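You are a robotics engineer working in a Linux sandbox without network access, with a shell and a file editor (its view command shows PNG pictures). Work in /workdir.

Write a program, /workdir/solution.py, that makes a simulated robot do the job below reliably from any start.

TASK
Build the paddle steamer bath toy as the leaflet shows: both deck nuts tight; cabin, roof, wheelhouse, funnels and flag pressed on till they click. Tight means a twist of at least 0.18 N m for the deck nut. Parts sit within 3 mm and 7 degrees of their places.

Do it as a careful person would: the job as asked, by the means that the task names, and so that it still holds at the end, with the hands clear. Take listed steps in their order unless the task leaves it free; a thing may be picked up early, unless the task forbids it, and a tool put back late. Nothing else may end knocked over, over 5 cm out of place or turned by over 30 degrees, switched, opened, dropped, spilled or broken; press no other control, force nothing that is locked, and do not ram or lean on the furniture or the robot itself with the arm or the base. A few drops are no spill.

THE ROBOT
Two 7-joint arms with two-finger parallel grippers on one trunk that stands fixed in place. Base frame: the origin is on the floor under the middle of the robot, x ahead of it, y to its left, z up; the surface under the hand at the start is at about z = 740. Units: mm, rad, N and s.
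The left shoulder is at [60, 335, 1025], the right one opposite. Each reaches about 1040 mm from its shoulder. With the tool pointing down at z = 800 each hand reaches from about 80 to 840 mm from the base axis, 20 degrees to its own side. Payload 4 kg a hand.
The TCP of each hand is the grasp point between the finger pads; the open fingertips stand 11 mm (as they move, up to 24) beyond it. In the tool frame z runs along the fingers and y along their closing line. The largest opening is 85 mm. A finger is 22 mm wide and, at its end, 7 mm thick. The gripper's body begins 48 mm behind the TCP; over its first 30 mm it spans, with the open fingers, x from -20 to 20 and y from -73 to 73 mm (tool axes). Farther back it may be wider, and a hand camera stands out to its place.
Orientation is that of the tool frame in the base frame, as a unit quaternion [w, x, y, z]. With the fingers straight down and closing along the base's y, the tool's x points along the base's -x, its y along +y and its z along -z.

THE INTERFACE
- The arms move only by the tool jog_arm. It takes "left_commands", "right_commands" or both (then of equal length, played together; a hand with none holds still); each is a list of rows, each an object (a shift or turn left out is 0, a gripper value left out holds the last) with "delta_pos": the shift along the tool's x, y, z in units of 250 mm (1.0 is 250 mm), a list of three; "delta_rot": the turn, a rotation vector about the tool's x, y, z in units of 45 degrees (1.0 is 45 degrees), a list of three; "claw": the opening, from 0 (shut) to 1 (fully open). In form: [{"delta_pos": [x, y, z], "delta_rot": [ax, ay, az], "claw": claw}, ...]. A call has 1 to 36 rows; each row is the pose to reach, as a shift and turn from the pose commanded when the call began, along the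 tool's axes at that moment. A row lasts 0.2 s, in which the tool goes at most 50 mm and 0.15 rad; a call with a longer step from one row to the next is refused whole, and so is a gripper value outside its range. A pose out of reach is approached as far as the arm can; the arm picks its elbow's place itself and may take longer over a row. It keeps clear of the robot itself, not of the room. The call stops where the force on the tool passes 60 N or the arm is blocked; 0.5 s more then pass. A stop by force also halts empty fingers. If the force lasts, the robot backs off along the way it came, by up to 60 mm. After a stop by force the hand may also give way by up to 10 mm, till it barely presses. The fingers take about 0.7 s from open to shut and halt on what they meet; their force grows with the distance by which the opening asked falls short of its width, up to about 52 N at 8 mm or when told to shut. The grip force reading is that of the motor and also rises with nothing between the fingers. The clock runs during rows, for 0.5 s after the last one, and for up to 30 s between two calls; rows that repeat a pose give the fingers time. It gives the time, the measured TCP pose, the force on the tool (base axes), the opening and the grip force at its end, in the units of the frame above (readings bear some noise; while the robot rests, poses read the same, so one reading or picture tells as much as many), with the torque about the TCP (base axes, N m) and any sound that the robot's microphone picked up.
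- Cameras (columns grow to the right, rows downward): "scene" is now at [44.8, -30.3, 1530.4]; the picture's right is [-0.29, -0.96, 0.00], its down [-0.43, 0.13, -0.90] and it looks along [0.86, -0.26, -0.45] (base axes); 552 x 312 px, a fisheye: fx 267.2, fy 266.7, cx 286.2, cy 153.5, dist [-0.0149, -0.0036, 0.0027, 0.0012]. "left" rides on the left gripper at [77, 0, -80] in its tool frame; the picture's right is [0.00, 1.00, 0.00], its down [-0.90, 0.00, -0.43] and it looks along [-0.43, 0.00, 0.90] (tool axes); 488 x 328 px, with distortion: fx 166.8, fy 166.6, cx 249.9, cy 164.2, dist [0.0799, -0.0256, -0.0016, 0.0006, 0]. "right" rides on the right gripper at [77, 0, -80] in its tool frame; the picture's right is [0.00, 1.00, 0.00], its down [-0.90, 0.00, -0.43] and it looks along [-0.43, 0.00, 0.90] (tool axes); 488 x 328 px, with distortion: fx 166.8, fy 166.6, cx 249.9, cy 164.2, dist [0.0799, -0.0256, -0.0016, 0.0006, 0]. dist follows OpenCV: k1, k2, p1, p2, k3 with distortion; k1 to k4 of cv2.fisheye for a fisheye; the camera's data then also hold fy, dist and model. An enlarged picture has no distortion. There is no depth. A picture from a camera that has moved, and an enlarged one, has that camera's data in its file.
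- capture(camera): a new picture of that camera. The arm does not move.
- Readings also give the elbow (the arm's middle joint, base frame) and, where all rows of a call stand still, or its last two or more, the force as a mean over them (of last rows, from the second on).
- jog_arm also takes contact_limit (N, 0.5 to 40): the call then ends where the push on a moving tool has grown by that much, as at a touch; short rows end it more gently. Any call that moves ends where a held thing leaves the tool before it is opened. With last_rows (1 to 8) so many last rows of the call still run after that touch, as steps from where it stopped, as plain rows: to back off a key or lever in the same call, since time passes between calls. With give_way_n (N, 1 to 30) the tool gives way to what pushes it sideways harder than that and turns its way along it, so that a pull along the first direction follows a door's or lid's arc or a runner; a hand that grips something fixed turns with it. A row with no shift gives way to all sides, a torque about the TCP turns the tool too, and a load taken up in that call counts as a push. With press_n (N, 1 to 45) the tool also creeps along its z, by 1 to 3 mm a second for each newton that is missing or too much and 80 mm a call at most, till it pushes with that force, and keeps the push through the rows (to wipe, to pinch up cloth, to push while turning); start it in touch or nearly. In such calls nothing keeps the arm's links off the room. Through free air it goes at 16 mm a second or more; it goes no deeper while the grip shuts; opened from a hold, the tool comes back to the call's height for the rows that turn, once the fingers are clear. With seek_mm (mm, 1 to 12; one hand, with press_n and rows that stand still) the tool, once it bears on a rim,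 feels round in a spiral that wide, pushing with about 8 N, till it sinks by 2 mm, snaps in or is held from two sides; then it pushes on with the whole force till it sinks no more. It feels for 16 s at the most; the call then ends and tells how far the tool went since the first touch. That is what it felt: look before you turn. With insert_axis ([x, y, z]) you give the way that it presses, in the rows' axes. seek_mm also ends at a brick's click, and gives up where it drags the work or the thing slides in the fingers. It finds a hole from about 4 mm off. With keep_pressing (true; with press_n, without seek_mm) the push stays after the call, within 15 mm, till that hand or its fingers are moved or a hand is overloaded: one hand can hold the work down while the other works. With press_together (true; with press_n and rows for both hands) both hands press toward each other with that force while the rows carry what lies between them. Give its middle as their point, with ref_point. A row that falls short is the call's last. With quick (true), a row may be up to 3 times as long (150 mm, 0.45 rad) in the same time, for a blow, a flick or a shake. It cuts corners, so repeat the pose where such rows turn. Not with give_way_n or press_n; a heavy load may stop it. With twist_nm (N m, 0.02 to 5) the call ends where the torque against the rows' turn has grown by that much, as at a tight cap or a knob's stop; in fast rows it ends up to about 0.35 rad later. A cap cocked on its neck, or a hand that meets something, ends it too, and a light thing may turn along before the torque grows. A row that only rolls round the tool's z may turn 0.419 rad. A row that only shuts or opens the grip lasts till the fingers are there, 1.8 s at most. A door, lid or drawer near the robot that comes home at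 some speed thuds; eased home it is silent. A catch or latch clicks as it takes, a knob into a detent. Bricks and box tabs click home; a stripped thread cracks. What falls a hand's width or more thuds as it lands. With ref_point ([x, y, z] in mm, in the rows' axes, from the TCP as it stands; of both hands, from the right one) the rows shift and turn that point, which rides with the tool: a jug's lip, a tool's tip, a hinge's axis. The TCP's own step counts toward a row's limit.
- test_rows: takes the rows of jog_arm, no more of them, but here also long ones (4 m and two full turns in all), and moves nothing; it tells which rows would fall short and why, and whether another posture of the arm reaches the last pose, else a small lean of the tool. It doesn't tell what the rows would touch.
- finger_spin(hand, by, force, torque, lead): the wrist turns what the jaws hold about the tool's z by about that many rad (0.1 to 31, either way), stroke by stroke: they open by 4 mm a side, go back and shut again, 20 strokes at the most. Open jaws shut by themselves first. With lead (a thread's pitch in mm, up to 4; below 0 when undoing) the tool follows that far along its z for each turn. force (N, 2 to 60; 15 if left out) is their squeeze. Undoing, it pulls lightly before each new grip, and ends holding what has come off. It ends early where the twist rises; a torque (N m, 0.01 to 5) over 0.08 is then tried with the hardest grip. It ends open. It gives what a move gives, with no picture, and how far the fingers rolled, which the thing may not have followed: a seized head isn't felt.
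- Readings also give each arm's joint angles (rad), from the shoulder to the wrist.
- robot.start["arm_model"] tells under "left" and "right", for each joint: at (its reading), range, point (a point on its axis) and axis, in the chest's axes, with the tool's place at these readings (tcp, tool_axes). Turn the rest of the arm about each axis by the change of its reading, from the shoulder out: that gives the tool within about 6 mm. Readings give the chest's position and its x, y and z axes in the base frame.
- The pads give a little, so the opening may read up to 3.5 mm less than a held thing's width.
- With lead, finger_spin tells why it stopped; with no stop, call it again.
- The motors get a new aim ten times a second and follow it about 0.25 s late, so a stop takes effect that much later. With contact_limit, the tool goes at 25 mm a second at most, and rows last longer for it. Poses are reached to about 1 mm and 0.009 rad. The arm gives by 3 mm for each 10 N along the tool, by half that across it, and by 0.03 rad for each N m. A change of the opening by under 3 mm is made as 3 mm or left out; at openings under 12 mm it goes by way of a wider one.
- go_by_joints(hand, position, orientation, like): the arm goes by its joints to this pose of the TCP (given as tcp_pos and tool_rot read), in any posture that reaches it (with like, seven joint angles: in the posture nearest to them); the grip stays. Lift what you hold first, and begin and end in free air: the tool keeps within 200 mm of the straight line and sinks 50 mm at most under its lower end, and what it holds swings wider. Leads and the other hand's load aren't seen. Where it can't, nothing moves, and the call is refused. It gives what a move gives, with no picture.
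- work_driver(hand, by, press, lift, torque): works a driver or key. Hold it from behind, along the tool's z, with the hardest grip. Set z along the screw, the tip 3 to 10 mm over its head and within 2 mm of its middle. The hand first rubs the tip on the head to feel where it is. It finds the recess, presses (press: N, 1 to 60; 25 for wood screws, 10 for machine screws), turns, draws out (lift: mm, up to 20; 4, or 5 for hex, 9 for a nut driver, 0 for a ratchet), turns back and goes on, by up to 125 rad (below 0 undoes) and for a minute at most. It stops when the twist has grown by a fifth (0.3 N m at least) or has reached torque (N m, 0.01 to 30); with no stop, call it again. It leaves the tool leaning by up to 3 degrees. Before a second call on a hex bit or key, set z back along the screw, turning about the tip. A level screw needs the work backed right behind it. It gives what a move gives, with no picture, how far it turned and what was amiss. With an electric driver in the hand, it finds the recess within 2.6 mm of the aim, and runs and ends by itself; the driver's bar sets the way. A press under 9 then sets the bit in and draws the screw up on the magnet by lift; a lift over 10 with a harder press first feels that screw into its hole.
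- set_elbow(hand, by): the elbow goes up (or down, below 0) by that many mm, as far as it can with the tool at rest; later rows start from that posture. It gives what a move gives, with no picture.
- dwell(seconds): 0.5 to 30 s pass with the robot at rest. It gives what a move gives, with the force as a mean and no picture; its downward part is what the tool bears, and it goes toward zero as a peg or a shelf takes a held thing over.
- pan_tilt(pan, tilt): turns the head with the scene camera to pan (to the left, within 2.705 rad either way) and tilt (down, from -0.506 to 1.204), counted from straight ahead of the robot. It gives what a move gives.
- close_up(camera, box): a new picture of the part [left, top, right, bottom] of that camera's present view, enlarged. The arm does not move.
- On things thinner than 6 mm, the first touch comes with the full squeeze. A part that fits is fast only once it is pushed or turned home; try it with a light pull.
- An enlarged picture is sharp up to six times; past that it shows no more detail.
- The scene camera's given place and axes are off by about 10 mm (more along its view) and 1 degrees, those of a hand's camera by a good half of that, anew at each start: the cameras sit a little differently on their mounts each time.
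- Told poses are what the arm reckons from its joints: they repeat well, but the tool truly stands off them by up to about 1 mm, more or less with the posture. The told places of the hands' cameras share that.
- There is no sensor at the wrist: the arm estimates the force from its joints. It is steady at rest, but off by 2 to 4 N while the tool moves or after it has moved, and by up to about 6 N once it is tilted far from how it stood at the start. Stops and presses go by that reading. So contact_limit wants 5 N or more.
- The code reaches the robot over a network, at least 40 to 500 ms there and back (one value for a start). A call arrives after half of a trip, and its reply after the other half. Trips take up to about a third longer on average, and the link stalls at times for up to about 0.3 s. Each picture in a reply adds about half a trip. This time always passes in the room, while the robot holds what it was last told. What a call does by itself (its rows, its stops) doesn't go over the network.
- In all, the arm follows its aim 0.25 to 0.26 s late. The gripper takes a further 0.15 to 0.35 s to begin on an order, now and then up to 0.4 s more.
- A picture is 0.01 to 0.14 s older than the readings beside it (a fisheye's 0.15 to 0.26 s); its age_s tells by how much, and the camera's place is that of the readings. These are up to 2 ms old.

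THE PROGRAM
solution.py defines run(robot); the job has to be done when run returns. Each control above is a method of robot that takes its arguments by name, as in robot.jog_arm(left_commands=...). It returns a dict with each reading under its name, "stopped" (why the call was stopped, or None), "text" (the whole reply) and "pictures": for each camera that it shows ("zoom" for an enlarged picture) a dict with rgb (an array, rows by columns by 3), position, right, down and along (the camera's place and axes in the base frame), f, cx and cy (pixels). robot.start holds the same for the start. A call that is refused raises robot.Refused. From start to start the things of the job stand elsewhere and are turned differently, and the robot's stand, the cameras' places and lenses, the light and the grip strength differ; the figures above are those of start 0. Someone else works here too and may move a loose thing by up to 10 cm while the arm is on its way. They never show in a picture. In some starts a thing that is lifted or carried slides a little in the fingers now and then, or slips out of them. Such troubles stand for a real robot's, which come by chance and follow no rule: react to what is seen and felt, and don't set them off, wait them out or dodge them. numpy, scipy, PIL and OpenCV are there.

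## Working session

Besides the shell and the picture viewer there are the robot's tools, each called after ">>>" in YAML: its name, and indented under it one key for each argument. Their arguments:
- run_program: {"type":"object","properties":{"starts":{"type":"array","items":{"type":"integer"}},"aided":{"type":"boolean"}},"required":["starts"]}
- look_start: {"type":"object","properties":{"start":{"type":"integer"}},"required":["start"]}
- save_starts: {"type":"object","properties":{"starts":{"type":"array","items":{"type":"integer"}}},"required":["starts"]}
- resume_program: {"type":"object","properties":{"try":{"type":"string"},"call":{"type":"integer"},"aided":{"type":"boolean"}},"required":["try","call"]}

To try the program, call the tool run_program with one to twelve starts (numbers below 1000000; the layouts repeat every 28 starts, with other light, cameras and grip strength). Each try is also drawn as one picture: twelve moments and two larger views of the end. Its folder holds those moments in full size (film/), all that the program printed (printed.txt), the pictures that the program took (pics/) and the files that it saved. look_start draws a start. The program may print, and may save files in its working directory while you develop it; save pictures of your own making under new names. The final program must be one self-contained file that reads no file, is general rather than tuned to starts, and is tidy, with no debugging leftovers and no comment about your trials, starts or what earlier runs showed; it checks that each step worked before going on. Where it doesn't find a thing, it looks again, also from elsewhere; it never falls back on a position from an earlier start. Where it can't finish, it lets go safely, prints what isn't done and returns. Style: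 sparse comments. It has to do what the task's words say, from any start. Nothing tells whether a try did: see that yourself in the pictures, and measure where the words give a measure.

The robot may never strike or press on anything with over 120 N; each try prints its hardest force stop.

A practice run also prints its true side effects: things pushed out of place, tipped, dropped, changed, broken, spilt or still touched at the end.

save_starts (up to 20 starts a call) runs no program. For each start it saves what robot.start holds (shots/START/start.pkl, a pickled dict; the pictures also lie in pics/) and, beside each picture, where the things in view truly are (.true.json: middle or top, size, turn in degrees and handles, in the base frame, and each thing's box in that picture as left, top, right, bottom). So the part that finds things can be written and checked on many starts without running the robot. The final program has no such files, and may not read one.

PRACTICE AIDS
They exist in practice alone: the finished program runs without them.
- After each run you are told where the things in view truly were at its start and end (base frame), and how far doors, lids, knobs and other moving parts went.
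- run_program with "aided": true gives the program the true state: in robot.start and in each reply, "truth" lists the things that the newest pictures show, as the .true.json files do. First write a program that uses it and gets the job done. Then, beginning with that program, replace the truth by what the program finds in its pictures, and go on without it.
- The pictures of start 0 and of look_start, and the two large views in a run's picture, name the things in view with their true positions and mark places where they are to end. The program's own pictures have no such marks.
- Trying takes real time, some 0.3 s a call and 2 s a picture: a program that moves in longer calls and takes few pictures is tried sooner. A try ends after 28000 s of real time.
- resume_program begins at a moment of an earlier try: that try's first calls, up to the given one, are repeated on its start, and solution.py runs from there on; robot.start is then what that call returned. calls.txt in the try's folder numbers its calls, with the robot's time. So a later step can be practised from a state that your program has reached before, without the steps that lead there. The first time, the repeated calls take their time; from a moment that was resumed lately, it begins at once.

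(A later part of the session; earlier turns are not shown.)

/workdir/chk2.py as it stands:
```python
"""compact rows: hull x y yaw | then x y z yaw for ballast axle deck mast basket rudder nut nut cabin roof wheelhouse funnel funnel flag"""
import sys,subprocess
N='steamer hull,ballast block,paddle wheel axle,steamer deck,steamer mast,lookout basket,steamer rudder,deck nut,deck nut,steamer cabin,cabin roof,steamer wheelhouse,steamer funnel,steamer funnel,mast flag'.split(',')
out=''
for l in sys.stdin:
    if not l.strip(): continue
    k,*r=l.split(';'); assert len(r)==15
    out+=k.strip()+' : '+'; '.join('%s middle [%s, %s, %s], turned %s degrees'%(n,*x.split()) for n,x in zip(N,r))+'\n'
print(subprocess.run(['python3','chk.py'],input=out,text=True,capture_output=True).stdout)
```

>>> run_program:
  starts: [470,471,472,473,474,475]

```text
start 470: the program ran to its end; ended at 2190 s after 931 calls; force stops 0; side effects: none; picture: runs/048_start470/film.png
truly, at the start (base frame, mm): steamer hull middle [718.0, 66.0, 770.0], turned 9.0 degrees; ballast block middle [641.0, 319.0, 757.0], turned -8.0 degrees; paddle wheel axle middle [769.0, 331.0, 773.0], turned -93.0 degrees; steamer deck middle [728.0, 445.0, 754.0], turned -3.0 degrees; steamer mast middle [775.0, -348.0, 793.0], turned -90.0 degrees; lookout basket middle [659.0, -275.0, 751.0], turned -132.0 degrees; steamer rudder middle [620.0, -321.0, 749.0], turned -86.0 degrees; deck nut middle [636.0, -88.0, 748.0], turned 168.0 degrees; deck nut middle [640.0, -223.0, 752.0], turned -29.0 degrees; steamer cabin middle [838.0, -208.0, 762.0], turned -90.0 degrees; cabin roof middle [755.0, -208.0, 754.0], turned -90.0 degrees; steamer wheelhouse middle [843.0, -320.0, 757.0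], turned -90.0 degrees; steamer funnel middle [685.0, -178.0, 766.0], turned -90.0 degrees; steamer funnel middle [718.0, -110.0, 751.0], turned -79.0 degrees; mast flag middle [710.0, -313.0, 748.0], turned 149.0 degrees; green toy tray middle [735.0, -260.0, 760.0], turned -90.0 degrees
truly, at the end (base frame, mm): steamer hull middle [669.0, 116.0, 770.0], turned -123.0 degrees; ballast block middle [686.0, 142.0, 758.0], turned 57.0 degrees; paddle wheel axle middle [658.0, 97.0, 773.0], turned -123.0 degrees; steamer deck middle [674.0, 123.0, 792.0], turned -123.0 degrees; steamer mast middle [736.0, 216.0, 836.0], turned -8.0 degrees; lookout basket middle [736.0, 216.0, 854.0], turned 176.0 degrees; steamer rudder middle [586.0, -11.0, 771.0], turned -122.0 degrees; deck nut middle [713.0, 183.0, 795.0], turned 100.0 degrees; deck nut middle [618.0, 38.0, 795.0], turned -115.0 degrees; steamer cabin middle [666.0, 111.0, 805.0], turned 57.0 degrees; cabin roof middle [666.0, 111.0, 828.0], turned -123.0 degrees; steamer wheelhouse middle [684.0, 138.0, 841.0], turned -123.0 degrees; steamer funnel middle [665.0, 109.0, 850.0], turned -46.0 degrees; steamer funnel middle [647.0, 82.0, 850.0], turned -168.0 degrees; mast flag middle [730.0, 208.0, 880.0], turned -123.0 degrees
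Trying again: the fingers met something above the rudder
The steamer is built.

start 471: the program ran to its end; ended at 1649 s after 831 calls; force stops 0; side effects: none; picture: runs/048_start471/film.png
truly, at the start (base frame, mm): steamer hull middle [690.0, -14.0, 770.0], turned -75.0 degrees; ballast block middle [614.0, 251.0, 757.0], turned 137.0 degrees; paddle wheel axle middle [729.0, 258.0, 773.0], turned -84.0 degrees; steamer deck middle [672.0, 365.0, 754.0], turned 6.0 degrees; steamer mast middle [717.0, -400.0, 793.0], turned -89.0 degrees; lookout basket middle [567.0, -350.0, 751.0], turned -89.0 degrees; steamer rudder middle [613.0, -396.0, 749.0], turned 37.0 degrees; deck nut middle [584.0, -262.0, 752.0], turned 98.0 degrees; deck nut middle [574.0, -149.0, 748.0], turned 133.0 degrees; steamer cabin middle [871.0, -328.0, 758.0], turned 121.0 degrees; cabin roof middle [730.0, -295.0, 754.0], turned 6.0 degrees; steamer wheelhouse middle [786.0, -358.0, 757.0], turned -164.0 degrees; steamer funnel middle [705.0, -226.0, 755.0], turned -8.0 degrees; steamer funnel middle [615.0, -332.0, 755.0], turned 162.0 degrees; mast flag middle [665.0, -353.0, 748.0], turned -89.0 degrees; green toy tray middle [674.0, -313.0, 760.0], turned -89.0 degrees
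truly, at the end (base frame, mm): steamer hull middle [630.0, 12.0, 770.0], turned -75.0 degrees; ballast block middle [622.0, 42.0, 758.0], turned -75.0 degrees; paddle wheel axle middle [635.0, -9.0, 773.0], turned -75.0 degrees; steamer deck middle [629.0, 19.0, 792.0], turned -75.0 degrees; steamer mast middle [600.0, 128.0, 836.0], turned 174.0 degrees; lookout basket middle [600.0, 128.0, 854.0], turned -117.0 degrees; steamer rudder middle [669.0, -135.0, 771.0], turned -75.0 degrees; deck nut middle [609.0, 90.0, 795.0], turned 54.0 degrees; deck nut middle [654.0, -79.0, 795.0], turned 74.0 degrees; steamer cabin middle [632.0, 5.0, 805.0], turned -75.0 degrees; cabin roof middle [632.0, 5.0, 828.0], turned -75.0 degrees; steamer wheelhouse middle [624.0, 37.0, 841.0], turned -75.0 degrees; steamer funnel middle [641.0, -28.0, 850.0], turned 179.0 degrees; steamer funnel middle [633.0, 3.0, 850.0], turned -166.0 degrees; mast flag middle [602.0, 118.0, 880.0], turned -75.0 degrees
The steamer is built.

start 472: the program ran to its end; ended at 1811 s after 841 calls; force stops 0; side effects: none; picture: runs/048_start472/film.png
truly, at the start (base frame, mm): steamer hull middle [655.0, 1.0, 770.0], turned 23.0 degrees; ballast block middle [580.0, 157.0, 753.0], turned 169.0 degrees; paddle wheel axle middle [741.0, 274.0, 773.0], turned -89.0 degrees; steamer deck middle [692.0, 385.0, 754.0], turned 1.0 degrees; steamer mast middle [725.0, -398.0, 793.0], turned -90.0 degrees; lookout basket middle [567.0, -220.0, 751.0], turned -71.0 degrees; steamer rudder middle [622.0, -355.0, 749.0], turned -76.0 degrees; deck nut middle [606.0, -145.0, 748.0], turned 64.0 degrees; deck nut middle [577.0, -286.0, 752.0], turned -90.0 degrees; steamer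 cabin middle [788.0, -258.0, 762.0], turned -90.0 degrees; cabin roof middle [705.0, -258.0, 754.0], turned -90.0 degrees; steamer wheelhouse middle [863.0, -284.0, 753.0], turned -17.0 degrees; steamer funnel middle [624.0, -212.0, 755.0], turned 89.0 degrees; steamer funnel middle [624.0, -267.0, 755.0], turned -51.0 degrees; mast flag middle [662.0, -333.0, 748.0], turned 31.0 degrees; grey toy tray middle [694.0, 333.0, 745.0], turned -89.0 degrees
truly, at the end (base frame, mm): steamer hull middle [608.0, 11.0, 770.0], turned -122.0 degrees; ballast block middle [625.0, 37.0, 758.0], turned 58.0 degrees; paddle wheel axle middle [596.0, -7.0, 773.0], turned -122.0 degrees; steamer deck middle [613.0, 18.0, 792.0], turned -123.0 degrees; steamer mast middle [673.0, 112.0, 836.0], turned 82.0 degrees; lookout basket middle [673.0, 112.0, 854.0], turned -140.0 degrees; steamer rudder middle [528.0, -118.0, 771.0], turned -122.0 degrees; deck nut middle [558.0, -68.0, 795.0], turned 114.0 degrees; deck nut middle [651.0, 79.0, 795.0], turned -68.0 degrees; steamer cabin middle [605.0, 5.0, 805.0], turned -123.0 degrees; cabin roof middle [605.0, 5.0, 828.0], turned -123.0 degrees; steamer wheelhouse middle [622.0, 33.0, 841.0], turned 58.0 degrees; steamer funnel middle [586.0, -24.0, 850.0], turned 176.0 degrees; steamer funnel middle [604.0, 3.0, 850.0], turned -168.0 degrees; mast flag middle [668.0, 103.0, 880.0], turned -123.0 degrees
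The steamer is built.

start 473: the program ran to its end; ended at 2408 s after 1252 calls; force stops 0; side effects: none; picture: runs/048_start473/film.png
truly, at the start (base frame, mm): steamer hull middle [714.0, 26.0, 770.0], turned -87.0 degrees; ballast block middle [596.0, 165.0, 753.0], turned 124.0 degrees; paddle wheel axle middle [730.0, 266.0, 771.0], turned -169.0 degrees; steamer deck middle [658.0, 402.0, 754.0], turned 5.0 degrees; steamer mast middle [725.0, -398.0, 793.0], turned -90.0 degrees; lookout basket middle [681.0, -397.0, 751.0], turned -139.0 degrees; steamer rudder middle [568.0, -129.0, 745.0], turned 145.0 degrees; deck nut middle [612.0, -344.0, 752.0], turned -124.0 degrees; deck nut middle [594.0, -287.0, 752.0], turned 106.0 degrees; steamer cabin middle [788.0, -258.0, 762.0], turned -90.0 degrees; cabin roof middle [705.0, -258.0, 754.0], turned -90.0 degrees; steamer wheelhouse middle [900.0, -378.0, 753.0], turned -97.0 degrees; steamer funnel middle [670.0, -159.0, 751.0], turned -110.0 degrees; steamer funnel middle [635.0, -284.0, 766.0], turned -90.0 degrees; mast flag middle [741.0, -346.0, 748.0], turned 151.0 degrees
truly, at the end (base frame, mm): steamer hull middle [664.0, 23.0, 770.0], turned -105.0 degrees; ballast block middle [673.0, 53.0, 758.0], turned -105.0 degrees; paddle wheel axle middle [660.0, 2.0, 773.0], turned -105.0 degrees; steamer deck middle [667.0, 31.0, 792.0], turned -105.0 degrees; steamer mast middle [697.0, 139.0, 836.0], turned -154.0 degrees; lookout basket middle [697.0, 139.0, 854.0], turned -81.0 degrees; steamer rudder middle [625.0, -124.0, 771.0], turned -105.0 degrees; deck nut middle [640.0, -68.0, 795.0], turned -98.0 degrees; deck nut middle [686.0, 100.0, 795.0],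 turned 135.0 degrees; steamer cabin middle [663.0, 16.0, 805.0], turned 75.0 degrees; cabin roof middle [663.0, 16.0, 828.0], turned -105.0 degrees; steamer wheelhouse middle [672.0, 48.0, 841.0], turned -105.0 degrees; steamer funnel middle [654.0, -16.0, 850.0], turned 140.0 degrees; steamer funnel middle [662.0, 14.0, 850.0], turned -74.0 degrees; mast flag middle [695.0, 129.0, 880.0], turned -106.0 degrees
Trying again: the left arm stopped in row 9 (left hand): the held thing left the tool; the commanded pose is now the measured one
Trying again: the funnel doesn't settle in its place
Trying again: the funnel doesn't settle in its place
Trying again: the funnel doesn't settle in its place
Trying again: the right arm stopped in row 7 (right hand): the held thing left the tool; the commanded pose is now the measured one
The steamer is built.

start 474: the program ran to its end; ended at 1755 s after 827 calls; force stops 0; side effects: none; picture: runs/048_start474/film.png
truly, at the start (base frame, mm): steamer hull middle [680.0, 4.0, 770.0], turned -8.0 degrees; ballast block middle [575.0, 154.0, 753.0], turned -100.0 degrees; paddle wheel axle middle [743.0, 282.0, 773.0], turned -87.0 degrees; steamer deck middle [691.0, 391.0, 754.0], turned 3.0 degrees; steamer mast middle [724.0, -389.0, 793.0], turned -94.0 degrees; lookout basket middle [580.0, -326.0, 751.0], turned -94.0 degrees; steamer rudder middle [598.0, -379.0, 771.0], turned -4.0 degrees; deck nut middle [587.0, -210.0, 752.0], turned -94.0 degrees; deck nut middle [584.0, -268.0, 752.0], turned -94.0 degrees; steamer cabin middle [796.0, -253.0, 762.0], turned -94.0 degrees; cabin roof middle [713.0, -248.0, 754.0], turned -94.0 degrees; steamer wheelhouse middle [857.0, -379.0,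 753.0], turned -36.0 degrees; steamer funnel middle [706.0, -339.0, 755.0], turned -159.0 degrees; steamer funnel middle [632.0, -209.0, 755.0], turned -126.0 degrees; mast flag middle [661.0, -325.0, 748.0], turned 56.0 degrees; grey toy tray middle [695.0, 339.0, 745.0], turned -87.0 degrees
truly, at the end (base frame, mm): steamer hull middle [611.0, -15.0, 770.0], turned -123.0 degrees; ballast block middle [627.0, 11.0, 758.0], turned 57.0 degrees; paddle wheel axle middle [599.0, -33.0, 773.0], turned -123.0 degrees; steamer deck middle [616.0, -8.0, 792.0], turned -123.0 degrees; steamer mast middle [677.0, 86.0, 836.0], turned -64.0 degrees; lookout basket middle [677.0, 86.0, 854.0], turned -37.0 degrees; steamer rudder middle [528.0, -143.0, 771.0], turned -123.0 degrees; deck nut middle [560.0, -94.0, 795.0], turned -40.0 degrees; deck nut middle [654.0, 53.0, 795.0], turned 165.0 degrees; steamer cabin middle [608.0, -21.0, 805.0], turned -123.0 degrees; cabin roof middle [608.0, -21.0, 828.0], turned -123.0 degrees; steamer wheelhouse middle [626.0, 7.0, 841.0], turned 57.0 degrees; steamer funnel middle [607.0, -23.0, 850.0], turned 177.0 degrees; steamer funnel middle [589.0, -49.0, 850.0], turned -168.0 degrees; mast flag middle [671.0, 77.0, 880.0], turned -123.0 degrees
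Trying again: the fingers missed the wheelhouse
The steamer is built.

start 475: the program ran to its end; ended at 1001 s after 387 calls; force stops 0; side effects: none; picture: runs/048_start475/film.png
truly, at the start (base frame, mm): steamer hull middle [675.0, -78.0, 770.0], turned -4.0 degrees; ballast block middle [571.0, 105.0, 753.0], turned 23.0 degrees; paddle wheel axle middle [698.0, 140.0, 771.0], turned -17.0 degrees; steamer deck middle [673.0, 337.0, 754.0], turned -6.0 degrees; steamer mast middle [725.0, -448.0, 793.0], turned -90.0 degrees; lookout basket middle [660.0, -444.0, 751.0], turned -93.0 degrees; steamer rudder middle [598.0, -446.0, 771.0], turned 0.0 degrees; deck nut middle [577.0, -278.0, 752.0], turned -90.0 degrees; deck nut middle [609.0, -207.0, 748.0], turned -157.0 degrees; steamer cabin middle [882.0, -391.0, 758.0], turned -58.0 degrees; cabin roof middle [705.0, -308.0, 754.0], turned -90.0 degrees; steamer wheelhouse middle [774.0, -384.0, 757.0], turned -99.0 degrees; steamer funnel middle [671.0, -205.0, 751.0], turned -36.0 degrees; steamer funnel middle [636.0, -303.0, 755.0], turned -63.0 degrees; mast flag middle [643.0, -264.0, 748.0], turned -156.0 degrees; grey toy tray middle [669.0, 285.0, 745.0], turned -96.0 degrees
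truly, at the end (base frame, mm): steamer hull middle [582.0, -60.0, 770.0], turned -107.0 degrees; ballast block middle [591.0, -31.0, 758.0], turned 73.0 degrees; paddle wheel axle middle [576.0, -81.0, 773.0], turned -107.0 degrees; steamer deck middle [584.0, -53.0, 792.0], turned -107.0 degrees; steamer mast middle [725.0, -448.0, 793.0], turned -90.0 degrees; lookout basket middle [660.0, -444.0, 751.0], turned -93.0 degrees; steamer rudder middle [598.0, -446.0, 771.0], turned 0.0 degrees; deck nut middle [554.0, -150.0, 795.0], turned -172.0 degrees; deck nut middle [605.0, 16.0, 795.0], turned 177.0 degrees; steamer cabin middle [882.0, -391.0, 758.0], turned -58.0 degrees; cabin roof middle [705.0, -308.0, 754.0], turned -90.0 degrees; steamer wheelhouse middle [774.0, -384.0, 757.0], turned -99.0 degrees; steamer funnel middle [671.0, -205.0, 751.0], turned -36.0 degrees; steamer funnel middle [636.0, -303.0, 755.0], turned -63.0 degrees; mast flag middle [643.0, -264.0, 748.0], turned -156.0 degrees
Trying again: there is no clear way to the cabin
Trying again: there is no clear way to the cabin
Trying again: there is no clear way to the cabin
Trying again: there is no clear way to the cabin
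Trying again: there is no clear way to the cabin
Trying again: there is no clear way to the cabin
Trying again: there is no clear way to the cabin
Stopped: there is no clear way to the cabin. Not done: cabin, cabin roof, wheelhouse, funnel, funnel, mast, lookout basket, flag, rudder, last check of the catches.
```

```bash
cd /workdir; python3 chk2.py <<'EOF'
470;669 116 770 -123;686 142 758 57;658 97 773 -123;674 123 792 -123;736 216 836 -8;736 216 854 176;586 -11 771 -122;713 183 795 100;618 38 795 -115;666 111 805 57;666 111 828 -123;684 138 841 -123;665 109 850 -46;647 82 850 -168;730 208 880 -123
471;630 12 770 -75;622 42 758 -75;635 -9 773 -75;629 19 792 -75;600 128 836 174;600 128 854 -117;669 -135 771 -75;609 90 795 54;654 -79 795 74;632 5 805 -75;632 5 828 -75;624 37 841 -75;641 -28 850 179;633 3 850 -166;602 118 880 -75
472;608 11 770 -122;625 37 758 58;596 -7 773 -122;613 18 792 -123;673 112 836 82;673 112 854 -140;528 -118 771 -122;558 -68 795 114;651 79 795 -68;605 5 805 -123;605 5 828 -123;622 33 841 58;586 -24 850 176;604 3 850 -168;668 103 880 -123
473;664 23 770 -105;673 53 758 -105;660 2 773 -105;667 31 792 -105;697 139 836 -154;697 139 854 -81;625 -124 771 -105;640 -68 795 -98;686 100 795 135;663 16 805 75;663 16 828 -105;672 48 841 -105;654 -16 850 140;662 14 850 -74;695 129 880 -106
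474;611 -15 770 -123;627 11 758 57;599 -33 773 -123;616 -8 792 -123;677 86 836 -64;677 86 854 -37;528 -143 771 -123;560 -94 795 -40;654 53 795 165;608 -21 805 -123;608 -21 828 -123;626 7 841 57;607 -23 850 177;589 -49 850 -168;671 77 880 -123
EOF
tail -75 runs/048_start475/calls.txt | tr '\n' ';'; cat sheet.py mock.py t_ready.py t_425.py; ls -d runs/*start{27,55,83,111,139,167,195,223,251,279,307,335,363,391,419} 2>/dev/null
```

```text
470  14 parts; worst 1.6 mm (steamer mast), 1.4 deg (steamer rudder)
471  14 parts; worst 1.4 mm (steamer wheelhouse), 0.3 deg (steamer deck)
472  14 parts; worst 2.0 mm (steamer rudder), 0.6 deg (steamer deck)
473  14 parts; worst 2.1 mm (mast flag), 0.5 deg (ballast block)
474  14 parts; worst 1.7 mm (steamer mast), 0.0 deg (ballast block)

313 733.2 s jog_arm;314 742.8 s finger_spin;315 744.5 s jog_arm;316 748.3 s jog_arm;317 757.5 s finger_spin;318 759.4 s jog_arm;319 763.0 s jog_arm;320 772.3 s finger_spin;321 774.2 s jog_arm;322 777.8 s jog_arm;323 787.3 s finger_spin;324 789.2 s jog_arm;325 792.8 s jog_arm;326 802.7 s finger_spin;327 804.6 s jog_arm;328 808.3 s jog_arm;329 817.6 s finger_spin;330 819.4 s jog_arm;331 823.0 s jog_arm;332 832.9 s finger_spin;333 834.8 s jog_arm;334 838.3 s jog_arm;335 847.6 s finger_spin;336 849.5 s jog_arm;337 853.1 s jog_arm;338 862.6 s finger_spin;339 864.5 s jog_arm;340 868.3 s jog_arm;341 877.6 s finger_spin;342 879.5 s jog_arm;343 883.2 s jog_arm;344 899.6 s finger_spin;345 900.7 s jog_arm;346 902.8 s jog_arm;347 904.5 s jog_arm;348 905.9 s jog_arm;349 907.0 s jog_arm;350 909.1 s jog_arm;351 911.2 s jog_arm;352 911.3 s close_up;353 911.7 s close_up;354 911.9 s close_up;355 914.2 s test_rows;356 920.5 s jog_arm;357 920.8 s test_rows;358 928.6 s jog_arm;359 929.7 s jog_arm;360 929.9 s close_up;361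 933.0 s test_rows;362 936.5 s jog_arm;363 936.7 s close_up;364 939.3 s test_rows;365 944.6 s jog_arm;366 944.7 s close_up;367 947.2 s test_rows;368 950.6 s jog_arm;369 950.9 s close_up;370 954.0 s test_rows;371 957.4 s jog_arm;372 957.6 s close_up;373 960.2 s test_rows;374 965.5 s jog_arm;375 965.6 s close_up;376 968.0 s test_rows;377 971.5 s jog_arm;378 971.7 s close_up;379 975.9 s test_rows;380 982.3 s jog_arm;381 982.5 s close_up;382 985.0 s test_rows;383 992.9 s jog_arm;384 994.0 s jog_arm;385 994.2 s close_up;386 995.5 s test_rows;387 1001.1 s jog_arm;import sys,glob,cv2,numpy as np
d=sys.argv[1]; a,b,st=map(int,sys.argv[2:5]); C=int(sys.argv[5]) if len(sys.argv)>5 else 8
fs=sorted(glob.glob(d+'/pics/*_zoom.png'),key=lambda f:int(f.split('/')[-1].split('_')[0]))
fs=[f for f in fs if a<=int(f.split('/')[-1].split('_')[0])<=b][::st]
w=1600//C; h=w*2//3; ims=[]
for f in fs:
    im=cv2.resize(cv2.imread(f),(w,h),interpolation=cv2.INTER_AREA); cv2.putText(im,f.split('/')[-1][:4].strip('_'),(3,14),0,.5,(0,255,255),1); ims.append(im)
while len(ims)%C: ims.append(np.zeros_like(ims[0]))
cv2.imwrite('pics/m.png',np.vstack([np.hstack(ims[i:i+C]) for i in range(0,len(ims),C)])); print(len(fs))
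"""Replays the set-up phase of a final-build run from its stored pictures (ideal arm)."""
from lib import *
class Over(BaseException): pass
class Mock:
    class Refused(Exception): pass
    def __init__(s,run):
        s.run=run; s.z=zooms(run); s.k=0; s.n=0
        s.calls=[l.split()[-1] for l in open(run+'/calls.txt')]
        pics={c:load(f'{run}/pics/000_{c}.json') for c in ('scene','left','right')}
        s.tool={h:View(pics[h]).told@inv(HAND_CAMERA) for h in ('left','right')}; s.op=dict(left=85.,right=85.)
        s.start=dict(s.state(),pictures=pics)
    def state(s,text=''):
        d=dict(text=text,stopped=None)
        for h,t in s.tool.items(): d.update({h+'_tcp_pos':t[:3,3].tolist(),h+'_tool_rot':np.roll(Rotation.from_matrix(t[:3,:3]).as_quat(),1).tolist(),h+'_opening':s.op[h],h+'_wrist_force':[0,0,0]})
        return d
    def pan_tilt(s,**a): return s.state()
    def test_rows(s,**a): return s.state()
    def go_by_joints(s,hand,position,orientation,like):
        s.tool[hand]=twist(np.r_[position,Rotation.from_quat(np.roll(orientation,-1)).as_rotvec()]); return s.state()
    def jog_arm(s,**a):
        if 'contact_limit' in a: raise Over
        for h in s.tool:
            if h+'_commands' in a:
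                r=a[h+'_commands'][-1]; s.tool[h]=s.tool[h]@twist(np.r_[np.array(r['delta_pos'])*250,np.array(r['delta_rot'])*np.pi/4]); s.op[h]=85*r.get('claw',s.op[h]/85)
        return s.state()
    def close_up(s,camera,box):
        if s.k>=len(s.z): raise Over
        p=load(s.z[s.k]); p['name']=os.path.basename(s.z[s.k]).split('_')[0]; s.k+=1; s.last=p
        if (camera=='scene')!=(p['position'][2]>1400): print('out of step at',p['name']); raise Over
        if camera!='scene':
            e=norm((View(p).told@inv(HAND_CAMERA)-s.tool[camera])[:3,3])
            if e>40: print('  far off at',p['name'],round(e))
        return dict(s.state(),pictures=dict(zoom=p))
def fmt(x):
    if isinstance(x,np.ndarray) and x.shape==(4,4): return '<%.1f %.1f %.1f h %.0f %.0f %.0f>'%(*x[:3,3],heading(x[:3,0]),lean(x),heading(x[:3,2]))
    return '%.2f'%x if isinstance(x,(float,np.floating)) else str(x)
def talk(*a): print(' ',*map(fmt,a))
def pic(run,n): return load(f'{run}/pics/{n:03d}_zoom.json')
class FakeArm:
    """Hands out stored pictures, in the given order."""
    def __init__(s,run,side,numbers,opening=85):
        c=pickle.load(open(run+'/cams.pkl','rb')); s.mount,s.gains=c[1+side]; s.bracket=c[3][side]; s.run,s.numbers,s.opening,s.part,s.seen=run,list(numbers),opening,None,[]
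    def look(s,*a):
        v=View(pic(s.run,s.numbers.pop(0)),s.mount,s.gains); v.tool=v.told@inv(s.bracket); v.blockers=[(gripper(s.opening),v.tool)]; s.seen.append(v); return v
def staged(run,done,hull,yaw):
    b=Builder(R0); be=b.bench; c=pickle.load(open(run+'/cams.pkl','rb')); be.area=c[5]
    for p,pose in zip([be.leaflet,be.boat,*be.trays],c[4]): p.pose=pose
    for st in STEPS[:done]: be.attach(next(p for p in be.loose if p.kind is st.kind),st.place)
    be.boat.pose=shift(*hull,740)@rz(yaw)@shift(-8); return b
import lib; from mock import *
run=glob.glob('/workdir/runs/*'+sys.argv[1])[-1]
if len(sys.argv)>2: lib.note=talk
r=Mock(run); b=Builder(r)
try: b.persist(b.get_ready)
except Over: print('over')
for p in [b.bench.leaflet,b.bench.boat,*b.bench.trays,*b.bench.loose]: print(p.kind.name, None if p.pose is None else p.centre.round(),end='; ')
pickle.dump([(c.mount,c.gains) for c in [b.head]+[a.camera for a in b.arms]]+[[a.bracket for a in b.arms],[p.pose for p in [b.bench.leaflet,b.bench.boat,*b.bench.trays]],b.bench.area],open(run+'/cams.pkl','wb'))
import lib; from mock import *
lib.note=talk
run='/workdir/runs/043_start425'
def state():
    b=staged(run,12,(600,130),-90); be=b.bench; part=next(p for p in be.loose if p.kind is FLAG)
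    a=FakeArm(run,0,[805]); v=a.look(); be.boat.pose=search(v,be.boat.kind,square(np.array([600,130]),200),lambda _:740).pose
    return b,be,part
if __name__=='__main__':
    b,be,part=state(); talk(be.boat.pose)
    part.pose=shift(688,-86,746)@rx(90); a=FakeArm(run,1,[813,817],46); v=b.inspect(a,part); v2=a.look(); b.refine(part,[v,v2]); talk(part.pose,be.trays[0].pose); print(part.pose[:3,:3])
    ims=[overlay(x,[(FLAG.model,part.pose),(GREEN_TRAY.obstacle,be.trays[0].pose)],1) for x in (v,v2)]
    p0=part.pose
    a=FakeArm(run,1,[838,843,853,859,861,870,871,874]); vs=[a.look() for _ in range(8)]
    f=max((Fit(FLAG.model,p0@rz(r),vs,(8,8,2,15,15,15),8,be.things(part)) for r in range(-120,121,20)),key=lambda f:f.score); talk(f.score,f.pose); print(f.pose[:3,:3])
    ims+=[overlay(x,[(FLAG.model,f.pose)],1) for x in vs[:4]]; mosaic(ims,3)
    pickle.dump((be.boat.pose,be.trays[0].pose,p0,f.pose),open('s425.pkl','wb'))
runs/022_start111
runs/028_start167
runs/037_start307
runs/042_start419
```

View /workdir/runs/048_start475/film.png

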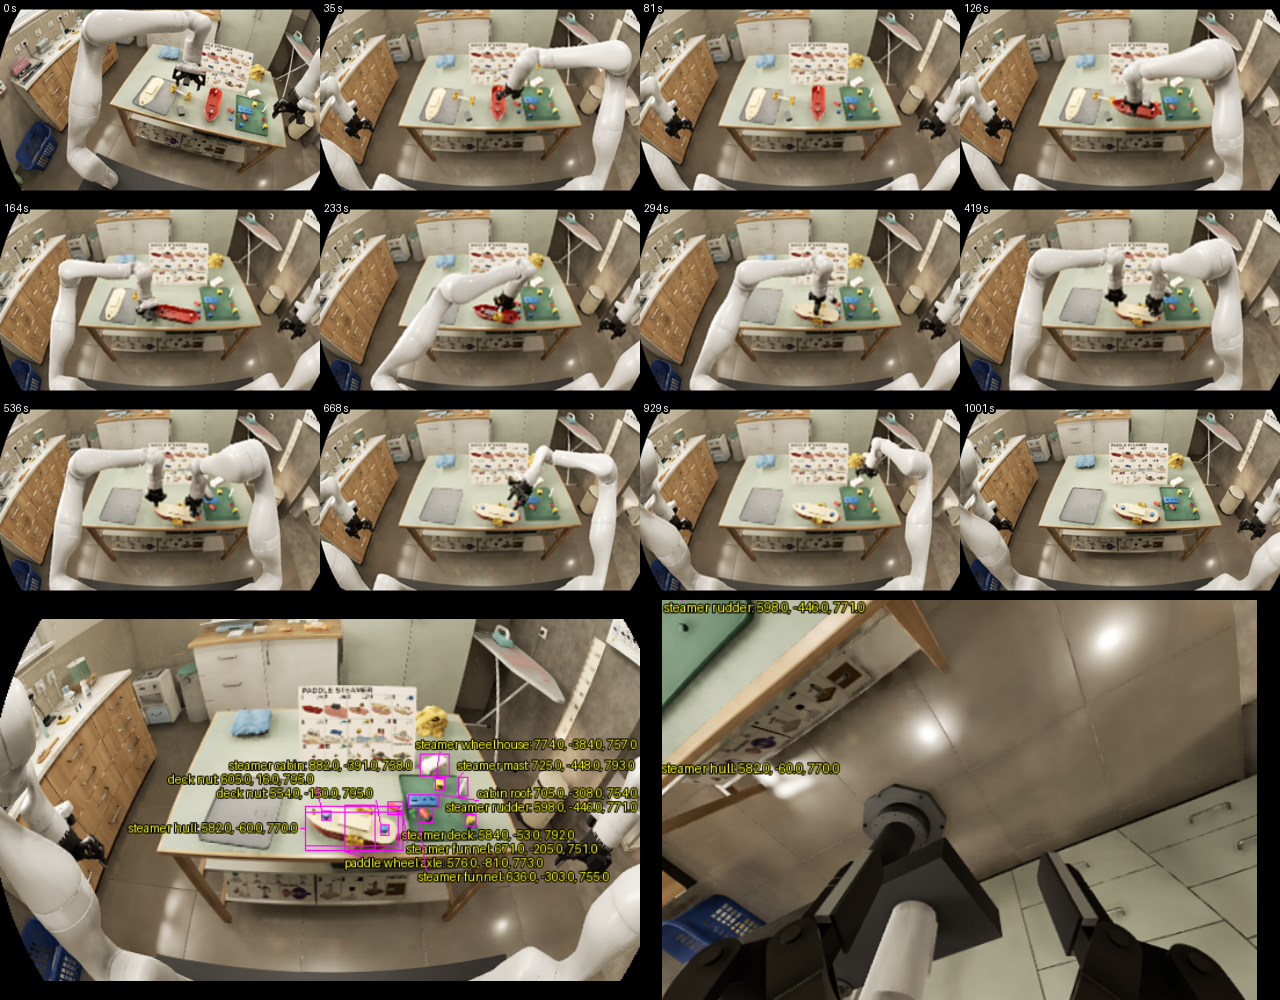

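```bash
cd /workdir && cmp solution.py final_045.py && echo same && wc -l solution.py src/*.py && cat runs/048_start475/printed.txt | head -60 && ls runs/048_start475 && cat t_ready.py && cat mock.py | head -120
```

```text
same
  2020 solution.py
   226 src/a_geom.py
   237 src/b_parts.py
   351 src/c_vision.py
   239 src/d_robot.py
   225 src/e_plan.py
   469 src/f_work.py
   297 src/g_build.py
    88 src/z_dev.py
  4152 total
Trying again: there is no clear way to the cabin
Trying again: there is no clear way to the cabin
Trying again: there is no clear way to the cabin
Trying again: there is no clear way to the cabin
Trying again: there is no clear way to the cabin
Trying again: there is no clear way to the cabin
Trying again: there is no clear way to the cabin
Stopped: there is no clear way to the cabin. Not done: cabin, cabin roof, wheelhouse, funnel, funnel, mast, lookout basket, flag, rudder, last check of the catches.
calls.txt
film
film.png
pics
printed.txt
solution.py
import lib; from mock import *
run=glob.glob('/workdir/runs/*'+sys.argv[1])[-1]
if len(sys.argv)>2: lib.note=talk
r=Mock(run); b=Builder(r)
try: b.persist(b.get_ready)
except Over: print('over')
for p in [b.bench.leaflet,b.bench.boat,*b.bench.trays,*b.bench.loose]: print(p.kind.name, None if p.pose is None else p.centre.round(),end='; ')
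pickle.dump([(c.mount,c.gains) for c in [b.head]+[a.camera for a in b.arms]]+[[a.bracket for a in b.arms],[p.pose for p in [b.bench.leaflet,b.bench.boat,*b.bench.trays]],b.bench.area],open(run+'/cams.pkl','wb'))
"""Replays the set-up phase of a final-build run from its stored pictures (ideal arm)."""
from lib import *
class Over(BaseException): pass
class Mock:
    class Refused(Exception): pass
    def __init__(s,run):
        s.run=run; s.z=zooms(run); s.k=0; s.n=0
        s.calls=[l.split()[-1] for l in open(run+'/calls.txt')]
        pics={c:load(f'{run}/pics/000_{c}.json') for c in ('scene','left','right')}
        s.tool={h:View(pics[h]).told@inv(HAND_CAMERA) for h in ('left','right')}; s.op=dict(left=85.,right=85.)
        s.start=dict(s.state(),pictures=pics)
    def state(s,text=''):
        d=dict(text=text,stopped=None)
        for h,t in s.tool.items(): d.update({h+'_tcp_pos':t[:3,3].tolist(),h+'_tool_rot':np.roll(Rotation.from_matrix(t[:3,:3]).as_quat(),1).tolist(),h+'_opening':s.op[h],h+'_wrist_force':[0,0,0]})
        return d
    def pan_tilt(s,**a): return s.state()
    def test_rows(s,**a): return s.state()
    def go_by_joints(s,hand,position,orientation,like):
        s.tool[hand]=twist(np.r_[position,Rotation.from_quat(np.roll(orientation,-1)).as_rotvec()]); return s.state()
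    def jog_arm(s,**a):
        if 'contact_limit' in a: raise Over
        for h in s.tool:
            if h+'_commands' in a:
                r=a[h+'_commands'][-1]; s.tool[h]=s.tool[h]@twist(np.r_[np.array(r['delta_pos'])*250,np.array(r['delta_rot'])*np.pi/4]); s.op[h]=85*r.get('claw',s.op[h]/85)
        return s.state()
    def close_up(s,camera,box):
        if s.k>=len(s.z): raise Over
        p=load(s.z[s.k]); p['name']=os.path.basename(s.z[s.k]).split('_')[0]; s.k+=1; s.last=p
        if (camera=='scene')!=(p['position'][2]>1400): print('out of step at',p['name']); raise Over
        if camera!='scene':
            e=norm((View(p).told@inv(HAND_CAMERA)-s.tool[camera])[:3,3])
            if e>40: print('  far off at',p['name'],round(e))
        return dict(s.state(),pictures=dict(zoom=p))
def fmt(x):
    if isinstance(x,np.ndarray) and x.shape==(4,4): return '<%.1f %.1f %.1f h %.0f %.0f %.0f>'%(*x[:3,3],heading(x[:3,0]),lean(x),heading(x[:3,2]))
    return '%.2f'%x if isinstance(x,(float,np.floating)) else str(x)
def talk(*a): print(' ',*map(fmt,a))
def pic(run,n): return load(f'{run}/pics/{n:03d}_zoom.json')
class FakeArm:
    """Hands out stored pictures, in the given order."""
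    def __init__(s,run,side,numbers,opening=85):
        c=pickle.load(open(run+'/cams.pkl','rb')); s.mount,s.gains=c[1+side]; s.bracket=c[3][side]; s.run,s.numbers,s.opening,s.part,s.seen=run,list(numbers),opening,None,[]
    def look(s,*a):
        v=View(pic(s.run,s.numbers.pop(0)),s.mount,s.gains); v.tool=v.told@inv(s.bracket); v.blockers=[(gripper(s.opening),v.tool)]; s.seen.append(v); return v
def staged(run,done,hull,yaw):
    b=Builder(R0); be=b.bench; c=pickle.load(open(run+'/cams.pkl','rb')); be.area=c[5]
    for p,pose in zip([be.leaflet,be.boat,*be.trays],c[4]): p.pose=pose
    for st in STEPS[:done]: be.attach(next(p for p in be.loose if p.kind is st.kind),st.place)
    be.boat.pose=shift(*hull,740)@rz(yaw)@shift(-8); return b
```

```bash
cd /workdir && cat src/e_plan.py
```

```text
# ---------------------------------------------------------------- what lies where, and how to move it

HOVER, BERTH_GAP = 50, 12
FOOTPRINT = Model([(None, p) for p in (np.vstack([level(PLAN, 0), level(PLAN, 60)]), box(1, 59, -69, 69, 0, 60),
                                       box(135, 180, -12, 12, 0, 60))], spacing=9)


class Part:
    def __init__(self, kind):
        self.kind, self.pose, self.score, self.lost_at, self.failed_grasps = kind, None, 0.0, None, []
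        # Once the part is on the boat: where it belongs, whether it has clicked or is tight, and how often it was worked on.
        self.seat, self.fast, self.handlings = None, False, 0

    @property
    def centre(self):
        return apply(self.pose, self.kind.model.centre)

    @property
    def corners(self):
        return apply(self.pose, self.kind.model.corners)

    def lose(self):
        self.lost_at, self.pose, self.seat = self.centre, None, None


class Bench:
    def __init__(self):
        self.top, self.area = 740.0, np.array([480.0, 1000, -680, 680])
        self.leaflet, self.boat = Part(LEAFLET), Part(HULL)
        self.trays = [Part(GREEN_TRAY), Part(GREY_TRAY)]
        # Bulky parts are sought first, since a slim one may seem to fit inside them.
        self.loose = [Part(step.kind) for step in sorted(STEPS, key=lambda step: -ConvexHull(step.kind.model.corners).volume)]
        self.built, self.berth, self.mast_lean = [(HULL, np.eye(4))], None, np.eye(4)

    def floor(self, point):
        inside = any(within(apply(inv(t.pose), point), (-143, 143, -118, 118)) for t in self.trays if t.pose is not None)
        return self.top + TRAY_FLOOR * inside

    def ground(self, model, pose):
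        """The floor under a part, taken from the part itself where it rests on it."""
        floor, lowest = self.floor(apply(pose, model.centre)), apply(pose, model.corners)[:, 2].min()
        return lowest if lowest < floor + 2.5 else floor

    def things(self, *without):
        return [(p.kind.obstacle, p.pose) for p in [self.leaflet, self.boat, *self.trays, *self.loose]
                if p.pose is not None and p not in without]

    def cloud(self, *without):
        return np.vstack([apply(pose, model.cloud) for model, pose in self.things(*without)] + [np.zeros((1, 3))])

    def move_boat(self, pose):
        change, self.boat.pose = pose @ inv(self.boat.pose), pose
        for part in self.loose:
            if part.seat is not None:
                part.pose, part.seat = change @ part.pose, change @ part.seat

    def attach(self, part, place):
        self.loose.remove(part)
        self.built.insert(0 if part.kind is DECK else len(self.built), (part.kind, place))
        # Parts with play say nothing about where the boat is.
        solids = [(None if kind in (AXLE, BALLAST) else colour, apply(at, p)) for kind, at in self.built for colour, p in kind.model.solids]
        marks = [(colour, apply(at, p)) for kind, at in self.built for colour, p in kind.model.marks]
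        grasps = [g._replace(tool=at @ g.tool) for kind, at in self.built if kind in (BALLAST, DECK, CABIN) for g in kind.grasps]
        rounding = np.concatenate([kind.model.rounding for kind, _ in self.built])
        self.boat.kind = Kind("boat", Model(solids, marks, 3, rounding), grasps=grasps)

    def place_of(self, kind):
        return next(place for built, place in self.built if built is kind)

    def berths(self, left, right):
        """Places for the hull where each arm can work on its end, each with its cost."""
        scenery = KDTree(self.cloud(self.boat, *self.loose)[:, :2])
        middle = self.area[2:].mean()
        berths = []
        for x, y, yaw in itertools.product(range(65, 190, 15), range(-130, 131, 10), range(-150, -74, 15)):
            pose = shift(self.area[0] + x, middle + y, self.boat.pose[2, 3]) @ rz(yaw)
            outline = apply(pose, FOOTPRINT.cloud)[:, :2]
            spots = apply(pose, [(x, 0, 0) for x in (MAST_X, *STUDS, 15)])
            far_left, far_right = (norm((spots - arm.shoulder)[:, :2], axis=1) for arm in (left, right))
            if outline[:, 0].min() < self.area[0] - 5 or max(*far_left[:2], far_right[2], min(far_left[3], far_right[3])) > 685:
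                continue
            gap = scenery.query(outline, distance_upper_bound=30)[0].min()
            if gap > 10:
                gaps = np.array([*self.gaps(pose).values(), 60])
                berths.append((pose, ramp(far_right, 640, 780) @ [1, 1, 2, 2] + ramp(far_left[3], 640, 780) + ((yaw + 120) / 45) ** 2
                               + ramp(gap, 25, 10) + 3 * ramp(gaps.min(), 55, 10) + 3 * np.sum(gaps < BERTH_GAP)
                               + 1.5 * ramp(spots[:, 0].min() - self.area[0], 100, 40) + ramp(far_left[0], 650, 685)))
        if not berths:
            raise Setback("there is no room for the hull")
        return sorted(berths, key=lambda berth: berth[1])[:60]

    def gaps(self, berth):
        return {p: FOOTPRINT.clearance(berth, apply(p.pose, p.kind.model.cloud[::5]), 60) for p in self.loose if p.pose is not None}

    def in_the_way(self, berth):
        return [part for part, gap in self.gaps(berth).items() if gap < BERTH_GAP]

    def free_spots(self, part, arms, berth):
        """A few roomy places off the berth to put a part down, each with its cost."""
        places = grid(np.arange(self.area[0] + 60, 760, 10), range(-450, 451, 10), [0])
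        cloud = np.vstack([self.cloud(part), apply(berth, FOOTPRINT.cloud)])
        room = KDTree(cloud[:, :2]).query(places[:, :2])[0] - part.kind.model.radius
        elbow_room = KDTree(cloud[cloud[:, 2] > self.top + 25, :2]).query(places[:, :2])[0]
        cost = np.where(room > 5, 2 * ramp(room, 30, 5) + 1.5 * ramp(elbow_room, 130, 30) + ramp(places[:, 0] - self.area[0], 120, 60), np.inf)
        far = [norm((places - arm.shoulder)[:, :2], axis=1) for arm in arms]
        spots = []
        for reach in (np.maximum(*far), far[1], far[1], far[0]):
            best = np.argmin(cost + 3 * ramp(reach, 600, 850))
            if np.isfinite(cost[best]):
                spots.append((shift(*places[best, :2], self.floor(places[best])), cost[best]))
                cost[norm(places - places[best], axis=1) < 70] = np.inf
        return spots


Move = collections.namedtuple("Move", "cost arm grasp target opening release final")


class Planner:
    """Chooses the arm, the grasp and the target for moving one part. brush: by how many mm the fingers may graze what lies against it."""

    def __init__(self, bench, arms, part, most_slant=93, keep_off=(), more_grasps=(), brush=0):
        self.bench, self.arms, self.part, self.kind, self.most_slant, self.brush = bench, arms, part, part.kind, most_slant, brush
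        cloud = np.vstack([bench.cloud(part), *keep_off])
        near = norm(cloud - part.centre, axis=1) < 40
        self.clouds = (cloud[~near], 0), (cloud[near], brush)
        self.grasps = [*self.kind.grasps, *more_grasps]
        self.tools, self.widths, self.costs, self.finals = map(np.array, zip(*self.grasps))
        self.rooms, self.encloses = {}, functools.cache(self._encloses)

    def effort(self, arm, tools, widths, floor):
        """Cost of tool poses as far as the arm and the surface go."""
        cost = np.full(len(tools), np.inf)
        fine = np.zeros(len(tools), bool)
        for width in set(widths):
            corners = gripper(width + 6).corners
            heights = tools[widths == width, 2, :3] @ corners.T - np.where(corners[:, 2] < -30, 6, 0.1)
            fine[widths == width] = heights.min(1) + (tools[:, 2, 3] - floor)[widths == width] > 0
        fine &= (tools[:, 2, 2] < -np.cos(np.radians(self.most_slant))) & (np.abs(tools[:, 2, 1]) < 0.5)
        if fine.any():
            tools, again = np.unique(tools[fine].round(4) + 0.0, axis=0, return_inverse=True)
            strain = np.maximum(arm.postures(tools)[0], arm.postures(shift(z=HOVER) @ tools)[0])
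            slant = 1.2 * np.arccos(-tools[:, 2, 2]) + 1.5 * np.maximum(-tools[:, 2, 0], 0) + 4 * np.abs(tools[:, 2, 1])
            cost[fine] = (strain + slant)[again.ravel()]
        return cost

    def clearance(self, tool, opening, enough):
        return min(gripper(opening).clearance(tool, cloud, enough) + allowance for cloud, allowance in self.clouds)

    def room(self, tool, width):
        """Cost of having things close by the fingers, and the opening that suits."""
        key = (width, *tool.round(3).ravel())
        if key not in self.rooms:
            shut = self.clearance(tool, width + 1, 5)
            free, opening = 0, width
            for gap in (7, 4.5, 2.5, 1.5):
                if shut > 0.5 and free < min(gap, 4):
                    wider = min(width + 2 * gap, WIDE_OPEN)
                    free, opening = max((free, opening), (self.clearance(tool, wider, min(gap, 5)), wider))
            self.rooms[key] = (4 * ramp(free, 5, 0.5) ** 2 if free > 0.5 else np.inf), opening
        return self.rooms[key]

    def _encloses(self, index):
        return gripper(self.widths[index] + 4).clearance(self.tools[index], self.kind.model.cloud, 1) > 0.6

    def options(self, source, targets, final):
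        """Rows of (least cost, arm, grasp, target, turn), cheapest first."""
        poses, extras = map(np.array, zip(*targets))
        floors = np.array([self.bench.ground(self.kind.model, pose) for pose in [*poses, source]])
        rows = [np.zeros((0, 5))]
        for a, arm in enumerate(self.arms):
            picks = source @ self.tools
            cost = self.effort(arm, picks, self.widths, floors[-1]) + np.where(self.finals | (not final), self.costs, np.inf)
            for known, extra in [(arm.tool, -0.4)] + [(tool, 3) for tool in self.part.failed_grasps]:
                cost += extra * ((np.sum(picks[:, :3, :3] * known[:3, :3], (1, 2)) > 2.97) & (norm((picks - known)[:, :2, 3], axis=1) < 15))
            usable = (g for g in np.argsort(cost)
                      if np.isfinite(cost[g]) and self.encloses(g) and np.isfinite(self.room(picks[g], self.widths[g])[0]))
            usable = np.fromiter(itertools.islice(usable, 100), int)
            g, t, k = (i.ravel() for i in np.meshgrid(usable, range(len(poses)), range(len(self.kind.turns))))
            total = cost[g] + extras[t] + self.effort(arm, poses[t] @ self.kind.turns[k] @ self.tools[g], self.widths[g], floors[t])
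            rows.append(np.c_[total, np.full(len(g), a), g, t, k][np.isfinite(total)])
        rows = np.vstack(rows)
        return rows[np.argsort(rows[:, 0])]

    def best(self, source, targets, final=True, onward=lambda index: 0, limit=np.inf):
        move = None
        for least, *indices in self.options(source, targets, final) if targets else ():
            if least >= limit:
                break
            a, g, t, k = map(int, indices)
            grasp, target = self.grasps[g], targets[t][0] @ self.kind.turns[k]
            tight, opening = self.room(source @ grasp.tool, grasp.width)
            if least + tight < limit and least + tight + onward(t) < limit:
                cramped, release = self.room(target @ grasp.tool, grasp.width)
                if least + tight + cramped + onward(t) < limit:
                    limit = least + tight + cramped + onward(t)
                    move = Move(limit, self.arms[a], grasp, target, opening, release, final)
        return move

    def straight_to(self, target):
        return self.best(self.part.pose, [(target, 0)])

    def off(self, berth, onward=lambda pose: 0, limit=np.inf):
        """The best move to a free spot off the berth, if any. onward: the cost of going on from a pose."""
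        bench, part = self.bench, self.part
        as_it_lies = shift(*-part.centre[:2], -part.corners[:, 2].min()) @ part.pose
        rests = [(rest, 3) for rest in self.kind.resting_poses(45, self.kind.rests) if self.kind.steady(rest)]
        rests += [(shift(z=2) @ turn @ as_it_lies, 6) for turn in ROUND[::3]]
        stages = [(spot @ rest, cost + extra) for spot, cost in bench.free_spots(part, self.arms, berth) for rest, extra in rests]
        floor = max(bench.floor(part.centre), part.corners[:, 2].min())
        planner = Planner(bench, self.arms, part, more_grasps=improvised_grasps(self.kind.model, part.pose, floor), brush=self.brush)
        return planner.best(part.pose, stages, False, functools.cache(lambda index: onward(stages[index][0])), limit)

    def towards(self, targets):
        """The move to one of the targets, or to a stop on the way that allows a better grasp."""
        direct = self.best(self.part.pose, targets)
        if direct and direct.cost < 8 or self.kind is HULL:
            return direct

        def onward(pose):
            move = self.best(pose, targets)
            return move.cost if move else 20 + lean(pose @ inv(targets[0][0])) / 10

        return self.off(self.bench.boat.pose, onward, direct.cost if direct else np.inf) or direct
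```

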